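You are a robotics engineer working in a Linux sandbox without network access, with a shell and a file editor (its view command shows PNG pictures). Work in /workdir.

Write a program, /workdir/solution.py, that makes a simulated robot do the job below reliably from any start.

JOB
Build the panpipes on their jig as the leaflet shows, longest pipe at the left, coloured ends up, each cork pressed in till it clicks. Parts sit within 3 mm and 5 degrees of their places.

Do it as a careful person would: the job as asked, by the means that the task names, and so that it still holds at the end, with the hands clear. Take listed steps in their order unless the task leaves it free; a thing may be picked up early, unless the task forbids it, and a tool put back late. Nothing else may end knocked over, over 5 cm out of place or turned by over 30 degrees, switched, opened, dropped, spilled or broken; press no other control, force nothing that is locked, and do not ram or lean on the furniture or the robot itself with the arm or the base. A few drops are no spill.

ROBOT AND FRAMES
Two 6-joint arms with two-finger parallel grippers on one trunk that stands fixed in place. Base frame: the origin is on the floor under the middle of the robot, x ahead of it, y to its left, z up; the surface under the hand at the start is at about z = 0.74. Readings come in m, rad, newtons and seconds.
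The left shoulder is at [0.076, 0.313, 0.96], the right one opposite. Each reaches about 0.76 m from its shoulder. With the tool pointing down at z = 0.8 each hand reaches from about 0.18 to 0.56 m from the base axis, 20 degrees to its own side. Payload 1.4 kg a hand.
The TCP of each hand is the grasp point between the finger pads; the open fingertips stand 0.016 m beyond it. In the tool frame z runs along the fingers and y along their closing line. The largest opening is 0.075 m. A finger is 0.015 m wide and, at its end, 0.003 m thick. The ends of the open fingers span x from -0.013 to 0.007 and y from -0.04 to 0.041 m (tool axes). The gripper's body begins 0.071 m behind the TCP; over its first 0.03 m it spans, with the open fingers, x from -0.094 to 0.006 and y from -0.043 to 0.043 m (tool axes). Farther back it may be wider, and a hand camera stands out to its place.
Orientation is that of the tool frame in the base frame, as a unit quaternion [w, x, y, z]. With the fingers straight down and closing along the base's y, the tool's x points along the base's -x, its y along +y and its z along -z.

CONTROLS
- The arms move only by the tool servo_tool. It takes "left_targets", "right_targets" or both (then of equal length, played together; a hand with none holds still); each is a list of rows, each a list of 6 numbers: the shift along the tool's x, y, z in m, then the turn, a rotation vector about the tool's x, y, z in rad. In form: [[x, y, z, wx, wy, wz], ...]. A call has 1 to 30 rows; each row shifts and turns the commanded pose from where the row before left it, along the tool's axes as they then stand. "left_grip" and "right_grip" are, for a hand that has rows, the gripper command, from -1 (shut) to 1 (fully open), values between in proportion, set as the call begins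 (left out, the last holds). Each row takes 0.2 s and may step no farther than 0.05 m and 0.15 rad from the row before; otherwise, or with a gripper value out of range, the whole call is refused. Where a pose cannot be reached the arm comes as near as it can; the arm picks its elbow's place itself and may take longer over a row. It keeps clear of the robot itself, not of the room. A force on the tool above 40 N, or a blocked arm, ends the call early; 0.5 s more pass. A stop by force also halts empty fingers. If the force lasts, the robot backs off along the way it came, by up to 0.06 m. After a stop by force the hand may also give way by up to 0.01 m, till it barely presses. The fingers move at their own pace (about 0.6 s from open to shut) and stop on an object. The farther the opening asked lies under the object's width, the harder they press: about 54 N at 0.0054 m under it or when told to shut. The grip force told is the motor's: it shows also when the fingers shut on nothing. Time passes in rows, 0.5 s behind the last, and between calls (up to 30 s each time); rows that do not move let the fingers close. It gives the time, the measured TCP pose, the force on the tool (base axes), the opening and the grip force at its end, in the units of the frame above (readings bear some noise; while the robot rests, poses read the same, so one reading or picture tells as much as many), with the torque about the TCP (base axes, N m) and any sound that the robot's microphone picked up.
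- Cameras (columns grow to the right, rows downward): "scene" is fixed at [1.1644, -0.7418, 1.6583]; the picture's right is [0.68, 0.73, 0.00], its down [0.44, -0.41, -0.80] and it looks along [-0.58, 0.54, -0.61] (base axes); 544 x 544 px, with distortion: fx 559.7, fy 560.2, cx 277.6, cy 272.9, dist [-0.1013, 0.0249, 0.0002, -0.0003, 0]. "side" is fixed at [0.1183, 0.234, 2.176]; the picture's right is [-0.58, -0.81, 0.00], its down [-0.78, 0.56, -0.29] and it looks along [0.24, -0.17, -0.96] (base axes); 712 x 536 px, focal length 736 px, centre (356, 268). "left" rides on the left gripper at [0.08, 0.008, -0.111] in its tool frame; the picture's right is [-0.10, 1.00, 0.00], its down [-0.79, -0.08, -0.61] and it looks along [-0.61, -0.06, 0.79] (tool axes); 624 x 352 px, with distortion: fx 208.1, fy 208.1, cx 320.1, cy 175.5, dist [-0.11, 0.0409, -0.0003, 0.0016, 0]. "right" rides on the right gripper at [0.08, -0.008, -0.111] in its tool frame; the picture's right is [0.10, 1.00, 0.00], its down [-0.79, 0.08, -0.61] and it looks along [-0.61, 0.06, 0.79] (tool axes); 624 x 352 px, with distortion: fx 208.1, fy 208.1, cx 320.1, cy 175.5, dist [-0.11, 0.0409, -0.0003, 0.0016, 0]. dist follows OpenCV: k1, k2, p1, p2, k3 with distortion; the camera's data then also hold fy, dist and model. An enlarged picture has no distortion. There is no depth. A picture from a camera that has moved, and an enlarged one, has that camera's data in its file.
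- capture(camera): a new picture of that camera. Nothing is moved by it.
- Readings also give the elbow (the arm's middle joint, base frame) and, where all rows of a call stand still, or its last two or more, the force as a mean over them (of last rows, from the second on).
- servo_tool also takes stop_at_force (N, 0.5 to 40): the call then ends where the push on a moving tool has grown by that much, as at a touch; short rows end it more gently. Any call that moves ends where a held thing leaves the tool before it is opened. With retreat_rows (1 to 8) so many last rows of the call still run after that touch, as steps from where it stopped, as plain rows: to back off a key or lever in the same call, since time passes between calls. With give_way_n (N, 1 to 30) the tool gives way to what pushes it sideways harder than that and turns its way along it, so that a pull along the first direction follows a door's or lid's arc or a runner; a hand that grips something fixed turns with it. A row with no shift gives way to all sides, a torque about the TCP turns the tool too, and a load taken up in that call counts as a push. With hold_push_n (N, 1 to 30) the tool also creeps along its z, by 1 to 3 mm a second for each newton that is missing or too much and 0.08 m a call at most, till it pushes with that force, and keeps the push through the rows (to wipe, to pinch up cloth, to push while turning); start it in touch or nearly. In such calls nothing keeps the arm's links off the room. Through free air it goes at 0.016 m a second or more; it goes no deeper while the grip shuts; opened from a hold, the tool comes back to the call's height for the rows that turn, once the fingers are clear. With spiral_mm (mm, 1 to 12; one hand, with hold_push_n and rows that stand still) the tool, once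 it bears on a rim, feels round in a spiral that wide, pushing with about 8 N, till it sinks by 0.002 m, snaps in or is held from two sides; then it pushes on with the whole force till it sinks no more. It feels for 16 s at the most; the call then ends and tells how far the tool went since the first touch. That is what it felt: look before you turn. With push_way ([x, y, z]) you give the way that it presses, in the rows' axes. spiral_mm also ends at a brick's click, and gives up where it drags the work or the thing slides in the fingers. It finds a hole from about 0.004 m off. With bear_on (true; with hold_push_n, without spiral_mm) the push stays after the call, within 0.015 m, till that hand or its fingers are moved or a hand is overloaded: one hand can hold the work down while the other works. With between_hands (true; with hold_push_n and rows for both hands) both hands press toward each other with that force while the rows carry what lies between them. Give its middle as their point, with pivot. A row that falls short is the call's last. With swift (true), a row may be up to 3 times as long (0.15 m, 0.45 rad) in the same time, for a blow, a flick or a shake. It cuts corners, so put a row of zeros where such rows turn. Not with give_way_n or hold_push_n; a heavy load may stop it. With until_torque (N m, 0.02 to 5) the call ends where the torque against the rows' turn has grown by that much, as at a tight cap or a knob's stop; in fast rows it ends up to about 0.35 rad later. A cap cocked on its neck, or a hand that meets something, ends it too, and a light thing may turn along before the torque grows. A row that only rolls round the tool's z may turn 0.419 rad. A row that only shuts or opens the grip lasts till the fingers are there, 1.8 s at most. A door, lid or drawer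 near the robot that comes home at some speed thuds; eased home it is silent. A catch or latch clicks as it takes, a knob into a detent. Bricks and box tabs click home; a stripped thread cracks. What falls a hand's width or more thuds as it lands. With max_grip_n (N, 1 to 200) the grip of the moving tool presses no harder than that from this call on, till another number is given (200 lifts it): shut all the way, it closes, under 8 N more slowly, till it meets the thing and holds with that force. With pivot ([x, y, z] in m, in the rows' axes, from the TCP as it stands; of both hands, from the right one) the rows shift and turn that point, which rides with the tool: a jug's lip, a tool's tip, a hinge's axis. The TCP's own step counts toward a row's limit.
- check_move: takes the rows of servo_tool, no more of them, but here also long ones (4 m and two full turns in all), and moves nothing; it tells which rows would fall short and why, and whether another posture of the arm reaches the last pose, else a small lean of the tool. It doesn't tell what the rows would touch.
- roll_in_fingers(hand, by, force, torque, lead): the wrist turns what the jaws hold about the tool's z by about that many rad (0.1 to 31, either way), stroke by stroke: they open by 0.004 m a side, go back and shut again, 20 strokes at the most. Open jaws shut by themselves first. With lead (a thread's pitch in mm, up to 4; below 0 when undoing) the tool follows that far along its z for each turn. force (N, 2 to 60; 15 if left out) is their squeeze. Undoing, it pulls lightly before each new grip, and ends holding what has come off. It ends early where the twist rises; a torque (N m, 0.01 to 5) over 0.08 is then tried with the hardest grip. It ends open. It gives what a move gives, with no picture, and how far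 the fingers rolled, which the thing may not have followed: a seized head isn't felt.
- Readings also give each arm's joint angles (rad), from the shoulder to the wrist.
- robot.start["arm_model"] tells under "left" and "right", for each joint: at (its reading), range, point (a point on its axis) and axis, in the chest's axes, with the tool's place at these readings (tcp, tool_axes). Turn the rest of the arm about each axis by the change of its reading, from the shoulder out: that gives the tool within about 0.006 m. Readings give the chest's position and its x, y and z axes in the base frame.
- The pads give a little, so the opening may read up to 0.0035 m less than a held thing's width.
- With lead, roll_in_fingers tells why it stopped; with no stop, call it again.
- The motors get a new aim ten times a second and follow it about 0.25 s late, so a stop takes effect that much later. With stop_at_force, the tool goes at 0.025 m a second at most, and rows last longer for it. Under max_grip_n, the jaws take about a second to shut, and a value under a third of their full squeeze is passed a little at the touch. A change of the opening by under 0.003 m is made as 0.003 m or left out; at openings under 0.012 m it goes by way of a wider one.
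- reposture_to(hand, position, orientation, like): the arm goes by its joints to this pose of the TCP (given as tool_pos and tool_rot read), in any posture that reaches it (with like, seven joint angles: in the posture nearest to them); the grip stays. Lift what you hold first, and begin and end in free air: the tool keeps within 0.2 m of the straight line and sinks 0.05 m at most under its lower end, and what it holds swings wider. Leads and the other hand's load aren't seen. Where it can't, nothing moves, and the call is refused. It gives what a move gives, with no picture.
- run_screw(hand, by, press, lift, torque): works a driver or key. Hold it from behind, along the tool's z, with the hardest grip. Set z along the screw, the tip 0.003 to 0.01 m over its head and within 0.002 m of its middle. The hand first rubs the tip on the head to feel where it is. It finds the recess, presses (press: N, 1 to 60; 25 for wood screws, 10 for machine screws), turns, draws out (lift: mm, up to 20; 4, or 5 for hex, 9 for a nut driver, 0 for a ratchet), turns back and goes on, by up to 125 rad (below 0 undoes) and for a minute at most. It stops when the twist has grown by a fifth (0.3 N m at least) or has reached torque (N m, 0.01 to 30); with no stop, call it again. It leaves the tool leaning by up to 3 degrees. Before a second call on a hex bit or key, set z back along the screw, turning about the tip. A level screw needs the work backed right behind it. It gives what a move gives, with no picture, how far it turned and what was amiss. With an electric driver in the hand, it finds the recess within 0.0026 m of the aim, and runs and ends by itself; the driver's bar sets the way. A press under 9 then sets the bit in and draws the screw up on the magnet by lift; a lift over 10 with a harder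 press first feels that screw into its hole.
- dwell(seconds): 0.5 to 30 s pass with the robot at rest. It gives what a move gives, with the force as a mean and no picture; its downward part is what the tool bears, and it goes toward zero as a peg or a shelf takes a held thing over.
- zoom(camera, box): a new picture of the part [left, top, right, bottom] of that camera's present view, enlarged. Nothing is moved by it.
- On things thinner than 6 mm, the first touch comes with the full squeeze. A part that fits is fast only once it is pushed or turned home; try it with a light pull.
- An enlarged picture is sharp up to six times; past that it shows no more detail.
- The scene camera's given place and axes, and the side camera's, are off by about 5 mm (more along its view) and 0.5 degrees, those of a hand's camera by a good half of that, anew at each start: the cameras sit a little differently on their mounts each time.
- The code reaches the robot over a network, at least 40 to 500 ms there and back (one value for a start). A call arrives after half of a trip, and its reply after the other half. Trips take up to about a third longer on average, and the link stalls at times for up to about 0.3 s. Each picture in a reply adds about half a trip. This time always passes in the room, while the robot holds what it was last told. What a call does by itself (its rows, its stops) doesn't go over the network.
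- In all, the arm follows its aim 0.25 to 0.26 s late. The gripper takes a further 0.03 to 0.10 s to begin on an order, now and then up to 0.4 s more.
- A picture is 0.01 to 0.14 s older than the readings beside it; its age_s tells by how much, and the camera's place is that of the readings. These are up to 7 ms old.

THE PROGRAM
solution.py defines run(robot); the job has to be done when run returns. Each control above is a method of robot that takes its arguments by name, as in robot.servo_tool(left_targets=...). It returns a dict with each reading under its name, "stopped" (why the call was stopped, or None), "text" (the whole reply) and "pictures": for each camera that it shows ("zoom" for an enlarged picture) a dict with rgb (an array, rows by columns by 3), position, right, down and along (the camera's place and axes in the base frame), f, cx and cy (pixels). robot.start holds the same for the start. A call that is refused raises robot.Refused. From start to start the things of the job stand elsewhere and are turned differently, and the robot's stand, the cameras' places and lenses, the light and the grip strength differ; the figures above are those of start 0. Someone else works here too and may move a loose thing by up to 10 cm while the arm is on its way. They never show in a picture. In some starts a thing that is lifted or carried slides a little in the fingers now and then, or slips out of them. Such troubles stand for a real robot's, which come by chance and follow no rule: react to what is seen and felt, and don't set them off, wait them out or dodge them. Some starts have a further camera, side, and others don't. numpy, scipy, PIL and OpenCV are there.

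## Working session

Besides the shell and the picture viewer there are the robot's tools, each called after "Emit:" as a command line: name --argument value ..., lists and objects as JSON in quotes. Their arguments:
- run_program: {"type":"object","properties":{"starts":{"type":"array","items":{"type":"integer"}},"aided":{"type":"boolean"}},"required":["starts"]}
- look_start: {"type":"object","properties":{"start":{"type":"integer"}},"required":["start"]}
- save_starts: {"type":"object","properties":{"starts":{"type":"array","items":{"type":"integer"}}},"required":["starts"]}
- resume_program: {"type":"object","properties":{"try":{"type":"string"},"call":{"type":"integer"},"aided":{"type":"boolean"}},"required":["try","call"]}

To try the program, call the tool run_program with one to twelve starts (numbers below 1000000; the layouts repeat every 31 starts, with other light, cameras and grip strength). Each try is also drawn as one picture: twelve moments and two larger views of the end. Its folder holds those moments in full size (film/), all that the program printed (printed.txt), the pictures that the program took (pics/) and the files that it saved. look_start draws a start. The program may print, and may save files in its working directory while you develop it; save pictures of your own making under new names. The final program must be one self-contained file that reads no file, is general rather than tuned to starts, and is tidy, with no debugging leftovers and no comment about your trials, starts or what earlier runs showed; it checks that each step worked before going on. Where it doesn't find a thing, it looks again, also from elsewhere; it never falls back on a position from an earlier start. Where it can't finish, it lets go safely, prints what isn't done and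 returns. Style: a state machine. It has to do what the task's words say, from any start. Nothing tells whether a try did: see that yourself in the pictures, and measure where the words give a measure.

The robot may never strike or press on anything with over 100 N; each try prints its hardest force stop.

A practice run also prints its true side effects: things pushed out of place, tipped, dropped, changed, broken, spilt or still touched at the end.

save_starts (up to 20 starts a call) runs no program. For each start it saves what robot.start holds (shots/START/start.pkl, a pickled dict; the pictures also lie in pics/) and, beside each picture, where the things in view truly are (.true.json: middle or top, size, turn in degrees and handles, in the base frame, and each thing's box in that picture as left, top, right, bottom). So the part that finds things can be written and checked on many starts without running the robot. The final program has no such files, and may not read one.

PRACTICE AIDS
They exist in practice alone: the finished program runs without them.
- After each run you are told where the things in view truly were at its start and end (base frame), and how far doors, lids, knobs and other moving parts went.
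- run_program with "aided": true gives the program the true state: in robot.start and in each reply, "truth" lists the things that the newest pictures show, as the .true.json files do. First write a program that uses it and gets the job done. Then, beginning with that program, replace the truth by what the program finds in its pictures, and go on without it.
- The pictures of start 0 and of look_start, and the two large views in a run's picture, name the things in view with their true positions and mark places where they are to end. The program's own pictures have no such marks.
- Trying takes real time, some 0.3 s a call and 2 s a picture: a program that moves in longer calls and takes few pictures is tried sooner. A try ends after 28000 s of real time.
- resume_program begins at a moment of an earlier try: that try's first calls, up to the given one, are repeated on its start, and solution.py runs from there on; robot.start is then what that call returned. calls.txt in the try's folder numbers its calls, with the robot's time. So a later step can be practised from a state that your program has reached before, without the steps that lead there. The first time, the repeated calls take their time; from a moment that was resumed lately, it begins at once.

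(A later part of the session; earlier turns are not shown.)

```bash
cd /workdir && cat src/40_vision.py; cat build.sh; cat debug.py
```

```text
# ---------------------------------------------------------------- pictures and edge fitting

CLEAR_EDGE, ENOUGH_SEEN, OVERLAP = 0.035, 15, 0.006


class View:
    """A picture with its camera; blinds() gives the robot's own bodies as (shape, pose).

    A view with a frame takes its pose from what is believed about that frame.
    """

    def __init__(self, picture, frame=None, blinds=list):
        self.rgb = np.asarray(picture["rgb"])
        axes = np.array([picture["right"], picture["down"], picture["along"]], float).T
        self.pose = pose(Rotation.from_matrix(axes).as_matrix(), picture["position"])
        self.f, self.fy = picture["f"], picture.get("fy", picture["f"])
        self.centre = np.array([picture["cx"], picture["cy"]]) - 0.5
        self.lens = picture.get("dist")
        self.size = np.array(self.rgb.shape[1::-1])
        self.frame, self.blinds = frame, blinds
        self._cache = {}

    def update(self):
        self.pose = self.frame.pose
        return self

    def _cached(self, key, make):
        if key not in self._cache:
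            self._cache[key] = make()
        return self._cache[key]

    def to_pixels(self, local):
        """Pixels of points given in the camera's frame."""
        depth = np.maximum(local[..., 2], 1e-3)
        x, y = local[..., 0] / depth, local[..., 1] / depth
        if self.lens is not None:
            k1, k2, p1, p2, k3 = self.lens
            r2 = np.minimum(x * x + y * y, 4.0)
            gain = 1 + r2 * (k1 + r2 * (k2 + r2 * k3))
            x, y = (x * gain + 2 * p1 * x * y + p2 * (r2 + 2 * x * x),
                    y * gain + 2 * p2 * x * y + p1 * (r2 + 2 * y * y))
        return np.stack([x * self.f, y * self.fy], -1) + self.centre

    def project(self, points):
        return self.to_pixels(apply(inv(self.pose), points))

    def inside(self, pixels, border=3):
        return ((pixels > border) & (pixels < self.size - 1 - border)).all(-1)

    def covered(self, points, others=()):
        """Which points the robot or one of the other bodies hides."""
        eye = self.pose[:3, 3]
        return hidden(points, eye, self.blinds(), 1.2 * MM) | hidden(points, eye, others, -0.2 * MM)

    def tinted(self, tint):
        """Per pixel: how strongly it has the tint."""
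        def make():
            logs = np.log(cv2.GaussianBlur(self.rgb.astype(np.float32), (0, 0), 0.8) + 12)
            return logs @ np.float32(tint)
        return self._cached(("tinted", tint), make)

    def stands_out(self, tint):
        """Per pixel, from 0 to 1: how far it stands out from the table by the tint."""
        def make():
            image = self.tinted(tint)
            return np.clip(image - ndimage.median_filter(image[::12, ::12], 17).repeat(12, 0).repeat(12, 1)
                           [:image.shape[0], :image.shape[1]] - 0.4, 0, 1)
        return self._cached(("stands out", tint), make)

    def gradients(self):
        """Gradients of brightness, yellowness and warmth, relative to the light round about."""
        def make():
            image = cv2.GaussianBlur(self.rgb.astype(np.float32), (0, 0), 0.6)
            light = cv2.GaussianBlur(image, (0, 0), 7) + 15
            mix = np.float32([[1 / 3, 1 / 3, 1 / 3], [-1.1, 2.2, -1.1], [0.6, 0, -0.6]])
            return [cv2.transform(cv2.Scharr(image, cv2.CV_32F, dx, 1 - dx) / (32 * light), mix) for dx in (1, 0)]
        return self._cached("gradients", make)

    def edge_strength(self, pixels, normals):
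        """How strongly an edge with the given normal shows at each pixel."""
        gx, gy = (sample(g, pixels) for g in self.gradients())
        nx, ny = normals[:, None, None, 0], normals[:, None, None, 1]
        across = ((gx * nx + gy * ny) ** 2).sum(-1)
        along = ((gx * ny - gy * nx) ** 2).sum(-1)
        return np.sqrt(across) * (across / (across + along + 1e-9)) ** 2

    def edge_maps(self, blur, tint):
        """How near each pixel is to a clear edge: 8 maps by its normal, then 16 for edges where the tint ends."""
        def spread_out(strength):
            disc = cv2.getStructuringElement(cv2.MORPH_ELLIPSE, (2 * blur + 1, 2 * blur + 1))
            near = cv2.GaussianBlur(cv2.dilate(strength, disc), (0, 0), 0.5 * blur + 0.3)
            return near - 0.7 * cv2.blur(near, (25, 25))

        def directed():
            gx, gy = (cv2.GaussianBlur(g, (0, 0), 0.6) for g in self.gradients())
            xx, xy, yy = (gx * gx).sum(-1), (gx * gy).sum(-1), (gy * gy).sum(-1)
            total = xx + yy + 1e-9
            clear = total / (total + CLEAR_EDGE ** 2)
            return [clear * ((c * c * xx + 2 * c * s * xy + s * s * yy) / total) ** 5 for c, s in COMPASS[:8]]

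        def make():
            plain = self._cached("directed", directed)
            maps = list(self._cached(("plain", blur), lambda: [spread_out(m) for m in plain]))
            if tint:
                image = cv2.GaussianBlur(self.tinted(tint), (0, 0), 0.8)
                fx, fy = (cv2.Scharr(image, cv2.CV_32F, dx, 1 - dx) / -9 for dx in (1, 0))
                maps += [spread_out(plain[k % 8] * np.clip(c * fx + s * fy, 0.15, 1)) for k, (c, s) in enumerate(COMPASS)]
            return np.array(maps)
        return self._cached(("maps", blur, tint), make)


COMPASS = np.float32([(np.cos(a), np.sin(a)) for a in np.arange(16) * np.pi / 8])


def sample(image, pixels):
    return cv2.remap(image, pixels.astype(np.float32), None, cv2.INTER_LINEAR, borderMode=cv2.BORDER_REPLICATE)


class Outline:
    """The visible edge samples of a shape in one view, with their pixel motion per step of its pose."""

    def __init__(self, view, shape, T, others=(), border=3, limit=900):
        eye = view.pose[:3, 3]
        points, tangents, outward, weights, keep = shape.outline(apply(inv(T), eye))
        keep = np.flatnonzero(keep & view.inside(view.project(apply(T, points)), border))
        keep = keep[np.linspace(0, len(keep) - 1, min(len(keep), limit)).astype(int)]
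        self.in_frame = float(weights[keep].sum())
        keep = keep[~hidden(apply(T, points[keep]), eye, [(shape, T)], -0.25 * MM)]
        keep = keep[~view.covered(apply(T, points[keep]), others)]
        self.view, self.tint, self.index, self.points = view, shape.tint, keep, points[keep]
        world = apply(T, self.points)
        self.pixels = view.project(world)
        moves = np.stack([view.project(world + 1e-5 * axis) - self.pixels for axis in T[:3, :3].T], -1) / 1e-5
        along, out = ((moves @ v[keep][..., None])[..., 0] for v in (tangents, outward))
        normals = unit(along[:, ::-1] * [1, -1])
        self.normals = normals * np.where((normals * out).sum(1) < 0, -1, 1)[:, None]
        scale = view.f / np.linalg.norm(world - eye, axis=1)
        self.weights = weights[keep] * np.minimum(1, 1.5 * np.linalg.norm(along, axis=1) / scale)
        self.moves = np.concatenate([moves, np.cross(self.points[:, None], moves)], -1)
        self.slopes = (self.normals[:, None] @ self.moves)[:, 0]
        self.rim = outward[keep].any(1)
        self.signed = self.rim & (shape.tint is not None)
        if self.signed.any():
            beside = apply(T, self.points + 0.7 * MM * outward[keep])
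            alike = [(shape, T)] + [(s, X) for s, X in others if s.tint == shape.tint]
            backed = hidden(beside + 0.2 * unit(beside - eye), eye, alike) & (shape.edges[keep, 13] != PAINTED)
            self.signed &= ~backed
            self.weights = self.weights * np.where(backed, 0.5, 1)

    def peaks(self, reach):
        """Offsets along each normal, and the strength of the edge crests found there."""
        offsets = np.arange(-reach - 2, reach + 2.1, 0.5)
        pixels = self.pixels[:, None] + offsets[:, None] * self.normals[:, None]
        tracks = [pixels + k * self.normals[:, None, ::-1] * [1, -1] for k in (-1.2, 0, 1.2)]
        strength = sum(self.view.edge_strength(track, self.normals) for track in tracks) / 3
        before, here, after = strength[:, 2:-6], strength[:, 4:-4], strength[:, 6:-2]
        crest = (here > strength[:, 3:-5]) & (here >= strength[:, 5:-3])
        fine = np.clip(0.5 * (before - after) / np.minimum(before - 2 * here + after, -1e-9), -0.5, 0.5)
        clear = crest * here ** 2 / (here ** 2 + CLEAR_EDGE ** 2)
        if self.tint:
            tint = sum(sample(self.view.tinted(self.tint), track) for track in tracks) / 3
            clear = clear * np.where(self.signed[:, None], np.clip(1.3 * (tint[:, :-8] - tint[:, 8:]), 0.15, 1), 1)
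        return offsets[4:-4] + fine, clear

    def rate(self, pixels, blur):
        """For trial positions (trials, samples, 2) of the samples: the weighted sum of their nearness to edges."""
        at = (pixels + 0.5).astype(int)
        compass = np.round(np.arctan2(self.normals[:, 1], self.normals[:, 0]) * 8 / np.pi).astype(int)
        x, y = (np.clip(at[..., k], 0, self.view.size[k] - 1) for k in (0, 1))
        near = self.view.edge_maps(blur, self.tint)[np.where(self.signed, 8 + compass % 16, compass % 8), y, x]
        return (near * (x == at[..., 0]) * (y == at[..., 1])) @ self.weights


class Fit:
    """A fitted pose, its covariance, the share of the outline found on edges, and how much was in view."""

    def __init__(self, T, cov, share=0.0, seen=0.0):
        self.pose, self.cov, self.share, self.seen = T, cov, share, seen
        self.merit = share * seen / (seen + 8)
        self.accepted = False

    def __bool__(self):
        return self.accepted

    def reaches(self, share):
        return bool(self.share >= share and self.seen >= ENOUGH_SEEN)


def match_edges(offsets, strength, expected, width):
    """Soft choice among the crests on each normal: (offset, confidence)."""
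    votes = strength * np.exp(-0.5 * ((offsets - expected[:, None]) / width) ** 2)
    total = votes.sum(1)
    return (votes * offsets).sum(1) / (total + 1e-9), total / (total + 0.2)


def refine(shape, T, views, cov, others=(), anchor=None, widths=(2.5, 1.5, 0.9)):
    """Pull a shape's outline onto the nearest edges; cov is the uncertainty of the pose anchor.

    A seventh unknown lets the whole outline swell or shrink a little, as blur and shading make it do.
    """
    anchor = T if anchor is None else anchor
    stiffness = np.linalg.inv(linalg.block_diag(cov, 0.4 ** 2))
    for width in widths:
        outlines = [o for o in (Outline(v, shape, T, others) for v in views) if len(o.index)]
        if sum(len(o.index) for o in outlines) < 8:
            return Fit(anchor, cov)
        offsets, strength = (np.vstack(x) for x in zip(*[o.peaks(int(3 * width) + 1) for o in outlines]))
        slopes = np.vstack([np.c_[o.slopes, o.rim] for o in outlines])
        weights = np.concatenate([o.weights for o in outlines])
        trust = weights * min(0.5, 40 / weights.sum()) / (0.6 * width) ** 2
        drift, step = np.r_[to_step(inv(anchor) @ T), 0], np.zeros(7)
        for _ in range(8):
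            found, sure = match_edges(offsets, strength, slopes @ step, width)
            information = slopes.T @ (slopes * (trust * sure)[:, None]) + stiffness
            step = np.linalg.solve(information, slopes.T @ (trust * sure * found) - stiffness @ drift)
        T = T @ to_pose(step[:6])
    on_edge = (strength * np.exp(-0.5 * (offsets - (slopes @ step)[:, None]) ** 2)).max(1)
    share = float(weights @ np.minimum(1, on_edge * 1.5) / weights.sum())
    return Fit(T, np.linalg.inv(information)[:6, :6], share, float(weights.sum()))


def best_apart(places, values, count, apart):
    """Indices of the highest values whose places lie apart from each other."""
    chosen = []
    for k in np.argsort(-values)[:3000]:
        if not chosen or np.linalg.norm(places[chosen] - places[k], axis=1).min() > apart:
            chosen.append(k)
            if len(chosen) == count:
                break
    return np.array(chosen, int)


def search(shape, T, views, cov, others=(), tries=3):
    """Find a shape anywhere within the uncertainty cov of its pose T, then refine it."""
    rng = np.random.default_rng(0)
    outlines = [o for o in (Outline(v, shape, T, others, border=-25, limit=260) for v in views) if len(o.index)]
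    if sum(len(o.index) for o in outlines) < 8:
        return Fit(T, cov)
    root = np.linalg.cholesky(cov)
    motion = np.vstack([o.slopes for o in outlines]) @ root
    pixels, axes = np.linalg.eigh(motion.T @ motion / len(motion))
    pixels, root = np.sqrt(np.maximum(pixels, 1e-6)), root @ axes

    def score(samples, blur):
        steps = samples @ root.T
        total = sum(o.rate(o.pixels + np.tensordot(steps, o.moves, (1, 2)), blur) for o in outlines)
        return total / sum(o.weights.sum() for o in outlines) - 0.002 * (samples ** 2).sum(1)

    samples = rng.normal(size=(int(np.clip(np.prod(1 + pixels / 1.5) * 6, 100, 8000)), 6)) * 1.15
    samples[0] = 0
    samples = samples[best_apart(samples * pixels, score(samples, 3), min(24, len(samples) // 20), 3.0)]
    for blur, stride in ((3, 4.0), (3, 3.0), (3, 2.0), (1, 1.5), (1, 1.0), (1, 0.6)):
        moved = samples[:, None] + rng.normal(size=(len(samples), 60, 6)) * np.minimum(0.6, stride / pixels)
        moved[:, 0] = samples
        values = score(moved.reshape(-1, 6), blur).reshape(len(samples), -1)
        samples, values = moved[np.arange(len(samples)), values.argmax(1)], values.max(1)
    fits = [refine(shape, T @ to_pose(root @ samples[k]), views, cov, others, anchor=T)
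            for k in best_apart(samples * pixels, values, tries, 2.0)
            if values[k] >= values.max() - 0.2 * abs(values.max())]
    return max(fits, key=lambda fit: fit.share)


def sweep(shape, stances, views, region, step, count, others=(), tile=0.1):
    """The likeliest poses of a shape that rests in one of the stances, anywhere in a region (x0, x1, y0, y1)."""
    x, y = np.meshgrid(np.arange(region[0], region[1], step), np.arange(region[2], region[3], step))
    grid = np.c_[x.ravel(), y.ravel(), np.zeros(x.size)]
    tiles = np.floor((grid[:, :2] - grid[0, :2]) / tile) @ (1, 1000)
    core = shape.balls[np.linspace(0, len(shape.balls) - 1, min(len(shape.balls), 9)).astype(int), :3]
    shown = [unexplained(v, shape.tint, others) for v in views] if shape.tint else []
    found = []
    for stance in stances:
        colour = np.zeros(len(grid))
        for view, image in zip(views, shown):
            colour += sample(image, view.project(grid[:, None] + apply(stance, core))).mean(1) / len(views)
        likely = colour > max(0.2, np.sort(colour)[-min(len(colour), 150 * count)]) if shown else colour == 0
        for key in np.unique(tiles[likely]):
            index = np.flatnonzero(likely & (tiles == key))
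            middle = grid[index].mean(0)
            total, weight = 0.0, 1e-9
            for view in views:
                o = Outline(view, shape, shift(middle) @ stance, others, limit=110)
                total = total + o.rate(view.project(grid[index, None] + apply(stance, o.points)), 3)
                weight += o.weights.sum() + 0.15 * o.in_frame + 2
            values = total / weight + 0.2 * colour[index]
            found += [(values[k], shift(grid[index[k]]) @ stance) for k in np.argsort(-values)[:25]]
    if not found:
        return []
    values, poses = (np.array(column) for column in zip(*found))
    middles = apply(poses, (shape.low + shape.high)[None] / 2)[:, 0]
    return list(poses[best_apart(middles, values - (gaps_to(shape, poses, others) < -OVERLAP), count, 3 * step)])


def unexplained(view, tint, others):
    """Where the view shows the tint, apart from where the known bodies of that tint are."""
    image = view.stands_out(tint).copy()
    for shape, T in others:
        if shape.tint == tint or shape.tint is None and tint == YELLOW:
            for centre, half, radius in zip(shape.solids[:, :3], shape.solids[:, 3:6], shape.solids[:, 6]):
                if shape.tint or radius or shape is not BLOCK:
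                    corners = centre + (half + [radius, radius, 0]) * list(itertools.product((-1, 1), repeat=3))
                    pixels = np.clip(view.project(apply(T, corners)), -5000, 5000).astype(np.int32)
                    cv2.fillConvexPoly(image, cv2.convexHull(pixels), 0.0)
    return image
#!/bin/bash
# usage: build.sh            -> final program
#        build.sh dev [line] -> with hooks, and an extra line such as STOP=... or RESUME=...
cd /workdir; cat src/[0-9]*.py > solution.py
if [ "$1" = dev ]; then sed -e '/^RESTORE$/{r restore.py' -e 'd}' debug.py >> solution.py; echo "$2" >> solution.py; fi
python3 -m py_compile solution.py && python3 -m pyflakes solution.py 2>/dev/null
true


# ================= development hooks (not part of the final program)
import time as _time, pickle as _pickle, os as _os, builtins as _b, traceback as _tb
np.set_printoptions(precision=2, suppress=True, linewidth=200)
DBG = dict(n=0, view=None, items=[], notes=[], calls=0, t0=_time.time(), log=[], events=[])
_log = open('log.txt', 'w')
def print(*a):
    _log.write(' '.join(str(x) for x in a) + '\n'); _log.flush()
def mm(v): return np.round(np.asarray(v) * 1000, 1)
def fmt(step): return '[' + ' '.join(f'{v:.1f}' for v in np.r_[step[:3] / MM, step[3:] / DEG]) + ']'
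def desc(T): return f"h{yaw_of(np.cross(T[:3,1],EZ))/DEG:.0f}/t{np.arccos(np.clip(-T[2,2],-1,1))/DEG:.0f}"
def _flush():
    view = DBG['view']
    if view is None: return
    im = view.rgb[:, :, ::-1].copy()
    for pixels, good in DBG['items']:
        q = np.round(pixels).astype(int); im[q[:, 1], q[:, 0]] = (0, 255, 0) if good else (0, 0, 255)
    for k, t in enumerate([f"#{view.number}"] + DBG['notes']):
        cv2.putText(im, t, (3, 12 + 12 * k), 0, 0.38, (0, 0, 0), 3); cv2.putText(im, t, (3, 12 + 12 * k), 0, 0.38, (255, 255, 255), 1)
    cv2.imwrite(f"o{view.number:04d}.jpg", im, [1, 85])
_SEEN = {}
def _note(view, name, shape, fit, good, others, before=None):
    items, notes = _SEEN.setdefault(view.number, ([], []))
    for old in [n for n in _SEEN if n < view.number - 6]: del _SEEN[old]
    DBG.update(view=view, items=items, notes=notes)
    if fit is None or fit.seen == 0: return
    DBG['items'].append((Outline(view, shape, fit.pose, others, limit=3000).pixels, good))
    step = fmt(to_step(inv(before) @ fit.pose)) if before is not None else ''
    step += ' sd' + fmt(np.sqrt(np.diag(fit.cov)))
    DBG['notes'].append(f"{name} {fit.share:.2f}/{fit.seen:.0f}")
    if (name != 'fingers' or not good) and not (name == 'cork' and fit.share < 0.3 and DBG['job'].state in ('count_corks', 'search')): print(f"   #{view.number} {name} {fit.share:.2f}/{fit.seen:.0f} {'' if good else 'BAD '}{step}")
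    _flush()
def _hook():
    picture, fit_frame, find, servo, follow, advance, line, watch = Arm.picture, World.fit_frame, World.find, Arm.servo, World.follow, Job.advance, Arm.line, Job.watch
    def picture2(self, *a, **k):
        view = picture(self, *a, **k); DBG['calls'] += 1; view.number = DBG['calls']; return view
    def fit_frame2(self, view, frame, shape, others, *a, **k):
        frozen = copy.copy(view.update()); before = frame.pose
        fit = fit_frame(self, view, frame, shape, others, *a, **k)
        _note(frozen, getattr(frame, 'name', 'fingers'), shape, fit, bool(fit), others, before); return fit
    def follow2(self, views, thing, *a, **k):
        before = thing.local; good = follow(self, views, thing, *a, **k); step = to_step(inv(before) @ thing.local)
        if not good or norm(step[:3]) > 0.001 or norm(step[3:]) > 1.5 * DEG: print('   follow', thing.name, good, fmt(step))
        return good
    catch_up = World.catch_up
    def catch_up2(self, views, thing, mover, trials):
        before = mover.pose; moved = catch_up(self, views, thing, mover, trials)
        if moved and mover is not thing: print('   ARM JUMP', fmt(to_step(inv(before) @ mover.pose)))
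        return moved
    World.catch_up = catch_up2
    def find2(self, view, thing, *a, **k):
        frozen = copy.copy(view.update()); shape, others = self.looks_of(thing); t = _time.time()
        good = find(self, view, thing, *a, **k)
        fit = refine(shape, thing.pose, [view.update()], spread(0.1, 0.1), others, widths=(0.9,)) if good else None
        _note(copy.copy(view), 'find ' + thing.name, shape, fit, good, others)
        if good: print('      at', mm(thing.middle), f'yaw {yaw_of(thing.pose[:3, 2 if thing in self.corks + self.pipes else 0]) / DEG:.0f} {_time.time() - t:.1f}s')
        return good
    def servo2(self, aims, *a, **k):
        before = self.reply
        try: servo(self, aims, *a, **k)
        finally:
            if self.reply is not before:
                DBG['calls'] += 1
                DBG['log'].append(dict(n=DBG['calls'], hand=self.hand, aim=self.aim, read=self.read, rows=len(aims), how=k, force=self.force, torque=np.array(self.reply[self.hand + '_ft_torque']), joints=self.reply[self.hand + '_joint angles'], gap=self.gap, clock=self.reply['clock'], true=self.pose, stopped=self.reply['stopped'], lead=self.lead.copy(), state=DBG['job'].state))
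                odd = [l for l in self.reply['text'].splitlines() if not l.startswith(('clock', 'left_', 'right_', 'chest', 'stops so far', 'left joints allow', 'right joints allow'))]
                if odd: print('   call', DBG['calls'], 'TEXT', odd)
                job = DBG['job']
                if job.state == 'press' and self.force[2] > 2: print('     press', DBG['calls'], 'at', mm(self.pose[:3, 3]), 'force', self.force, 'lag', (joint_angles(self.hand, self.aim)[0] - self.chain.read_q) / DEG)
    def line2(self, T, stride=0.008, point=(0, 0, 0), **k):
        line(self, T, stride, point, **k); job = DBG['job']
        if job.state in ('insert', 'grasp', 'approach', 'press'):
            h = f"h={(T @ job.move.part.local)[2, 3] / MM - job.seat_pose()[2, 3] / MM:.1f}" if job.state == 'insert' else ''
            print('    ', DBG['calls'], 'line', h, 'err', mm(apply(self.pose, point) - apply(T, point)), 'turn', rot_vector(self.pose[:3, :3] @ T[:3, :3].T) / DEG, 'F', self.force, 'gap', self.gap)
    def watch2(self, passage, **k):
        watch(self, passage, **k); m = self.marks(passage)
        print(f'  gate {passage.height / MM:.0f}: part vs seat', mm(apply(self.move.part.pose, m) - apply(self.seat_pose(), m)).ravel(), 'turn', rot_vector(self.move.part.pose[:3, :3] @ self.seat_pose()[:3, :3].T) / DEG)
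    def advance2(self):
        DBG['job'] = self; state, trouble = self.state, self.trouble; self.trouble = None
        if state in ('choose', 'carry', 'insert', 'press', 'recover'): checkpoint(self)
        print(f"== {state} (call {DBG['calls']}, {_time.time() - DBG['t0']:.0f}s)")
        advance(self)
        mishap = self.trouble; self.trouble = mishap or trouble
        if mishap: print('!! MISHAP', self.trouble); DBG['events'].append(f"{DBG['calls']} {state}: {self.trouble[:90]}")
        if self.state == 'search': DBG['events'].append(f"{DBG['calls']} search {self.sought.name}")
        if self.state == 'approach':
            m = self.move; print(f"## {m.part.name} at {mm(m.part.middle)} cost {m.cost:.1f} {m.arm.hand} w{m.grips.width:.0f} {desc(m.part.pose @ m.hold)} -> {m.berth.base.name if m.berth.base else 'table'} {mm(m.berth.pose[:3, 3])} {m.berth.price or ''}{'' if m.berth.final else 'DETOUR'}")
        if state == 'carry' and self.state == 'insert': print('   holding', desc(self.move.arm.pose), 'watcher at', mm(self.world.other(self.move.arm).camera.pose[:3, 3]))
        if state == 'release' and self.move.part.berth: print('   sits', mm(misplacement(self.move.part, self.move.part.berth)[0]))
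        if globals().get('STOP') and STOP(self): checkpoint(self); self.state = None
    Arm.picture, World.fit_frame, World.find, Arm.servo, World.follow, Job.advance, Arm.line, Job.watch = picture2, fit_frame2, find2, servo2, follow2, advance2, line2, watch2
_hook()
def _named():
    named = {k: v for k, v in globals().items() if isinstance(v, Shape) or isinstance(v, type) and v.__module__ == Shape.__module__ or k in ('Move', 'Gate')}
    named.update({f'pipe{k}': v for k, v in enumerate(PIPES)})
    return named
def checkpoint(job):
    ids = {id(v): k for k, v in _named().items()}; robot = job.world.left.robot
    class P(_pickle.Pickler):
        def persistent_id(self, o):
            if o is robot: return 'robot'
            if o is job.refused: return 'refused'
            if isinstance(o, View): return 'lens' + ('left' if o is job.world.left.lens else 'right')
            if isinstance(o, dict) and 'pictures' in o and o['pictures']: return ('reply', {k: v for k, v in o.items() if k != 'pictures'})
            if isinstance(o, Grips): return ('grips', o.width, len(o.prices))
            return ids.get(id(o))
    with open(f"ck{DBG['calls']:04d}.pkl", 'wb') as f: P(f).dump((job, DBG['calls']))
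    if not _os.path.exists('lens.pkl'): _pickle.dump({'lens' + a.hand: {k: v for k, v in vars(a.lens).items() if k != 'rgb'} for a in job.world.arms}, open('lens.pkl', 'wb'))
RESTORE
_run = run
def run(robot):
    try:
        if globals().get('RESUME'):
            job = restore(RESUME, robot)
            while job.state: job.advance()
            print(job.trouble, job.undone())
        else: _run(robot)
    except Exception: print(_tb.format_exc()); _b.print(_tb.format_exc()[-600:])
    finally:
        _pickle.dump(DBG['log'], open('log.pkl', 'wb'))
        _b.print(f"calls {DBG['calls']} real {_time.time() - DBG['t0']:.0f}s cpu {_time.process_time():.0f}s open {len(DBG['job'].open_steps())} clicked {sum(c.clicked for c in DBG['job'].world.corks)} unseen {[p.name for p in DBG['job'].unseen]}", *DBG['events'][:14], sep='\n')
```

```bash
cd /workdir && awk '/== choose \(call 794/{p=1} p' runs/028_start9/log.txt | head -70 | cut -c1-170; cat src/50_belief.py | head -130
```

```text
== choose (call 794, 711s)
== search (call 794, 711s)
   #797 jig 0.88/124 [1.7 1.0 0.0 0.1 -0.2 -0.0] sd[0.2 0.2 0.8 0.2 0.2 0.1]
   #797 cork block 0.84/210 [2.5 -0.0 2.3 0.0 -0.6 0.2] sd[0.2 0.3 0.4 0.2 0.2 0.1]
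   #797 find cork 0.89/90  sd[0.1 0.1 0.1 0.1 0.1 0.1]
      at [581.3  60.5 749. ] yaw 96 0.2s
== choose (call 797, 719s)
## cork at [581.3  60.5 749. ] cost 5.4 left w25 h-24/t24 -> table [277.9 -99.5 749. ] DETOUR
== approach (call 797, 719s)
   #799 cork block 0.94/168 [-0.9 -3.5 1.4 0.1 0.1 -0.6] sd[0.3 0.4 0.3 0.1 0.1 0.1]
   #799 jig 0.62/27 [-2.8 -0.4 -0.5 0.1 -0.4 0.5] sd[0.3 0.3 0.5 0.1 0.1 0.1]
   follow cork False [0.0 0.0 0.0 0.0 0.0 0.0]
!! MISHAP the cork is not where it was
== recover (call 799, 723s)
== choose (call 799, 723s)
== search (call 799, 723s)
   #801 jig 0.87/121 [-0.3 0.1 -0.1 -0.0 0.1 0.0] sd[0.2 0.2 0.3 0.1 0.2 0.1]
   #801 cork block 0.90/129 [1.2 -1.2 1.9 -0.1 -0.1 -0.2] sd[0.3 0.1 0.4 0.1 0.2 0.1]
   #801 pipe stand 0.54/16 BAD [-0.1 0.0 0.0 0.1 -0.0 -0.0] sd[0.4 0.5 0.4 0.2 0.2 0.2]
   #801 find cork 0.86/87  sd[0.1 0.1 0.1 0.1 0.1 0.1]
      at [580.2  61.4 749. ] yaw 96 0.3s
== choose (call 801, 727s)
## cork at [580.2  61.4 749. ] cost 5.4 left w25 h-24/t24 -> table [294.8 -81.  749. ] DETOUR
== approach (call 801, 727s)
   #803 cork block 0.94/176 [-0.9 -2.9 0.8 0.1 0.2 -0.5] sd[0.3 0.4 0.3 0.1 0.1 0.1]
   #803 jig 0.65/27 [-2.2 -0.5 -0.4 0.1 -0.3 0.4] sd[0.4 0.3 0.5 0.1 0.1 0.1]
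   follow cork False [0.0 0.0 0.0 0.0 0.0 0.0]
!! MISHAP the cork is not where it was
== recover (call 803, 731s)
== choose (call 803, 731s)
== search (call 803, 731s)
   #805 jig 0.84/129 [-0.5 1.0 -0.1 0.1 -0.0 0.2] sd[0.2 0.2 0.3 0.1 0.2 0.1]
   #805 cork block 0.87/170 [0.8 -1.1 1.3 0.1 -0.0 -0.2] sd[0.3 0.1 0.3 0.1 0.2 0.1]
   #805 pipe stand 0.88/16 [1.8 -0.1 0.3 0.1 -0.3 -0.1] sd[0.4 0.5 0.5 0.2 0.2 0.2]
   #805 find cork 0.85/86  sd[0.1 0.1 0.1 0.1 0.1 0.1]
      at [580.   60.6 749. ] yaw 96 0.3s
== choose (call 805, 735s)
## cork at [580.   60.6 749. ] cost 5.5 left w25 h-24/t24 -> table [ 371.7 -102.3  749. ] DETOUR
== approach (call 805, 735s)
   #807 cork block 0.94/178 [-1.2 -2.7 0.3 0.2 0.3 -0.5] sd[0.3 0.4 0.3 0.1 0.1 0.1]
   #807 jig 0.67/27 [-2.0 -0.6 -0.4 0.1 -0.3 0.4] sd[0.4 0.3 0.6 0.1 0.1 0.1]
   follow cork False [0.0 0.0 0.0 0.0 0.0 0.0]
!! MISHAP the cork is not where it was
== recover (call 807, 739s)
== choose (call 807, 739s)
== search (call 807, 739s)
   #809 cork block 0.91/288 [4.5 0.4 0.3 -0.0 -0.3 0.1] sd[0.2 0.4 0.4 0.1 0.2 0.1]
   #809 jig 0.81/70 [-1.8 0.9 -0.2 -0.1 0.0 0.2] sd[0.3 0.2 0.6 0.1 0.1 0.1]
   #809 cork 0.34/34 BAD [0.6 -0.0 0.2 -0.0 -0.1 0.0] sd[0.3 0.4 0.4 0.8 0.7 0.7]
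   #809 find cork 0.76/65  sd[0.1 0.1 0.1 0.1 0.1 0.1]
      at [580.7  60.9 749. ] yaw 95 0.3s
== choose (call 809, 742s)
## cork at [580.7  60.9 749. ] cost 5.4 left w25 h-25/t24 -> table [296.3 -36.2 749. ] DETOUR
== approach (call 809, 742s)
   #811 cork block 0.96/180 [-1.7 -2.8 0.5 0.1 0.3 -0.6] sd[0.3 0.4 0.3 0.1 0.1 0.1]
   #811 jig 0.63/26 [-2.1 -0.3 -0.5 0.0 -0.2 0.4] sd[0.3 0.3 0.5 0.1 0.1 0.1]
   follow cork False [0.0 0.0 0.0 0.0 0.0 0.0]
!! MISHAP the cork is not where it was
== recover (call 811, 745s)
== choose (call 811, 745s)
== search (call 811, 745s)
   #813 jig 0.89/117 [0.1 -0.8 -0.4 -0.2 0.1 0.0] sd[0.2 0.3 0.5 0.2 0.2 0.1]
   #813 cork block 0.88/162 [1.1 -1.2 1.8 -0.2 -0.0 -0.1] sd[0.2 0.1 0.4 0.2 0.2 0.1]
   #813 find cork 0.82/88  sd[0.1 0.1 0.1 0.1 0.1 0.1]
      at [580.5  60.7 749. ] yaw 97 0.3s
== choose (call 813, 751s)
## cork at [580.5  60.7 749. ] cost 5.5 left w25 h-23/t24 -> table [327.9 126.4 749. ] DETOUR
== approach (call 813, 751s)
   #815 cork block 0.94/174 [-1.5 -3.1 0.8 0.0 0.2 -0.4] sd[0.3 0.4 0.3 0.1 0.1 0.1]
   #815 jig 0.77/21 [-1.7 -0.1 -0.2 0.1 -0.3 0.3] sd[0.4 0.3 0.6 0.1 0.1 0.1]


# ---------------------------------------------------------------- what is believed about the world

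class Frame:
    """An estimated pose, given in its parent's frame."""

    def __init__(self, parent=None, local=None):
        self.parent, self.local, self.index = parent, local, None

    @property
    def pose(self):
        return self.parent.pose @ self.local if self.parent else self.local

    def slopes(self):
        return np.eye(6)

    def correct(self, change):
        self.local = self.local @ to_pose(change)


class Chain(Frame):
    """An arm's joints. Their true angles differ from the read ones by an offset and by sag under weight.

    The first joint bears no weight; in place of sag it has backlash.
    """

    DOUBT = np.diag(np.r_[1.0, 1.0, 1.0, 2.5, 2.5, 2.0, 0.1, 0.2, 0.3, 0.7, 0.7, 0.0] + 0.01) ** 2 * DEG ** 2
    BACKLASH, BACKLASH_DOUBT = 0.13 * DEG, np.diag(np.eye(12)[6] * 0.06 * DEG) ** 2
    MASSES = ((1, (0, 0, 0.13), 1.4), (2, (0.12, 0, 0.05), 1.0), (3, (0.07, 0, 0.04), 0.45),
              (4, (0.03, 0, 0), 0.4), (5, (0.08, 0, 0), 0.75))

    def __init__(self, hand, T):
        super().__init__()
        self.hand, self.errors = hand, np.zeros(12)
        self.read_q = joint_angles(hand, T)[0]
        self.read(T)

    def loads(self, q):
        """The torque of the arm's weight on each joint."""
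        frames = link_poses(self.hand, q)
        return np.array([sum(np.cross(apply(frames[i], at) - frames[j][:3, 3], -9.81 * mass * EZ)
                             for i, at, mass in self.MASSES if i >= j) @ (frames[j][:3, :3] @ JOINT_AXES[j])
                         for j in range(6)])

    def bias(self, q):
        return self.errors[:6] + self.errors[6:] * self.loads(q)

    def read(self, T, swings=()):
        """Take in a reading; swings are the angles that the first joint went through on the way."""
        q = joint_angles(self.hand, T)[0]
        for step in np.diff(np.r_[self.read_q[0], swings, q[0]]):
            self.errors[6] = np.clip(self.errors[6] - step, -self.BACKLASH, self.BACKLASH)
        self.read_q, self.levers = q, self.loads(q) + np.eye(6)[0]
        self.correct(np.zeros(12))

    def slopes(self):
        axes = np.array([adjoint(inv(self.local) @ F)[:, 3:] @ axis for F, axis in zip(self.frames, JOINT_AXES)]).T
        return np.hstack([axes, axes * self.levers])

    def correct(self, change):
        self.errors += change
        self.q = self.read_q + self.errors[:6] + self.errors[6:] * self.levers
        self.frames = link_poses(self.hand, self.q)
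        self.local = self.frames[6]


class Belief:
    """The joint uncertainty of all frames: a Kalman filter over their small errors."""

    def __init__(self):
        self.cov, self.frames = np.zeros((0, 0)), []

    def restart(self, frame, cov):
        """Give a frame this uncertainty, independent of all else."""
        if frame.index is None:
            frame.index = slice(len(self.cov), len(self.cov) + len(cov))
            self.cov = np.pad(self.cov, (0, len(cov)))
            self.frames.append(frame)
        self.loosen(frame, cov, keep=0.0)

    def loosen(self, frame, cov, keep=1.0):
        """Add to a frame's uncertainty, after scaling its present errors by keep."""
        self.cov[frame.index] *= np.reshape(keep, (-1, 1))
        self.cov[:, frame.index] *= keep
        self.cov[frame.index, frame.index] += cov

    def slopes(self, frame):
        result, carry = np.zeros((6, len(self.cov))), np.eye(6)
        while frame:
            result[:, frame.index] += carry @ frame.slopes()
            carry, frame = carry @ adjoint(inv(frame.local)), frame.parent
        return result

    def relation(self, frame, other):
        """How one frame's pose, as seen from another, depends on the errors; and its covariance."""
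        slopes = self.slopes(frame) - adjoint(inv(frame.pose) @ other.pose) @ self.slopes(other)
        return slopes, slopes @ self.cov @ slopes.T

    def absorb(self, slopes, before, step, after):
        """Take in that a relation has moved by step, and that its covariance has shrunk from before to after."""
        gain = self.cov @ slopes.T @ np.linalg.inv(before)
        change = gain @ step
        self.cov -= gain @ (before - after) @ gain.T
        self.cov = (self.cov + self.cov.T) / 2
        for frame in self.frames:
            if frame.local is not None:
                frame.correct(change[frame.index])


class Thing(Frame):
    """Something on the table, with the stances in which it can rest there. It is known while it has a local pose."""

    def __init__(self, name, shape, stances, step=0.005):
        super().__init__()
        self.name, self.shape, self.stances, self.step = name, shape, stances, step
        self.berth, self.last_seen = None, None

    @property
    def known(self):
        return self.local is not None and (not isinstance(self.parent, Thing) or self.parent.known)

    @property
    def middle(self):
        return apply(self.pose, (self.shape.low + self.shape.high) / 2)

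    def corners(self):
        return apply(self.pose, self.shape.corners())
```

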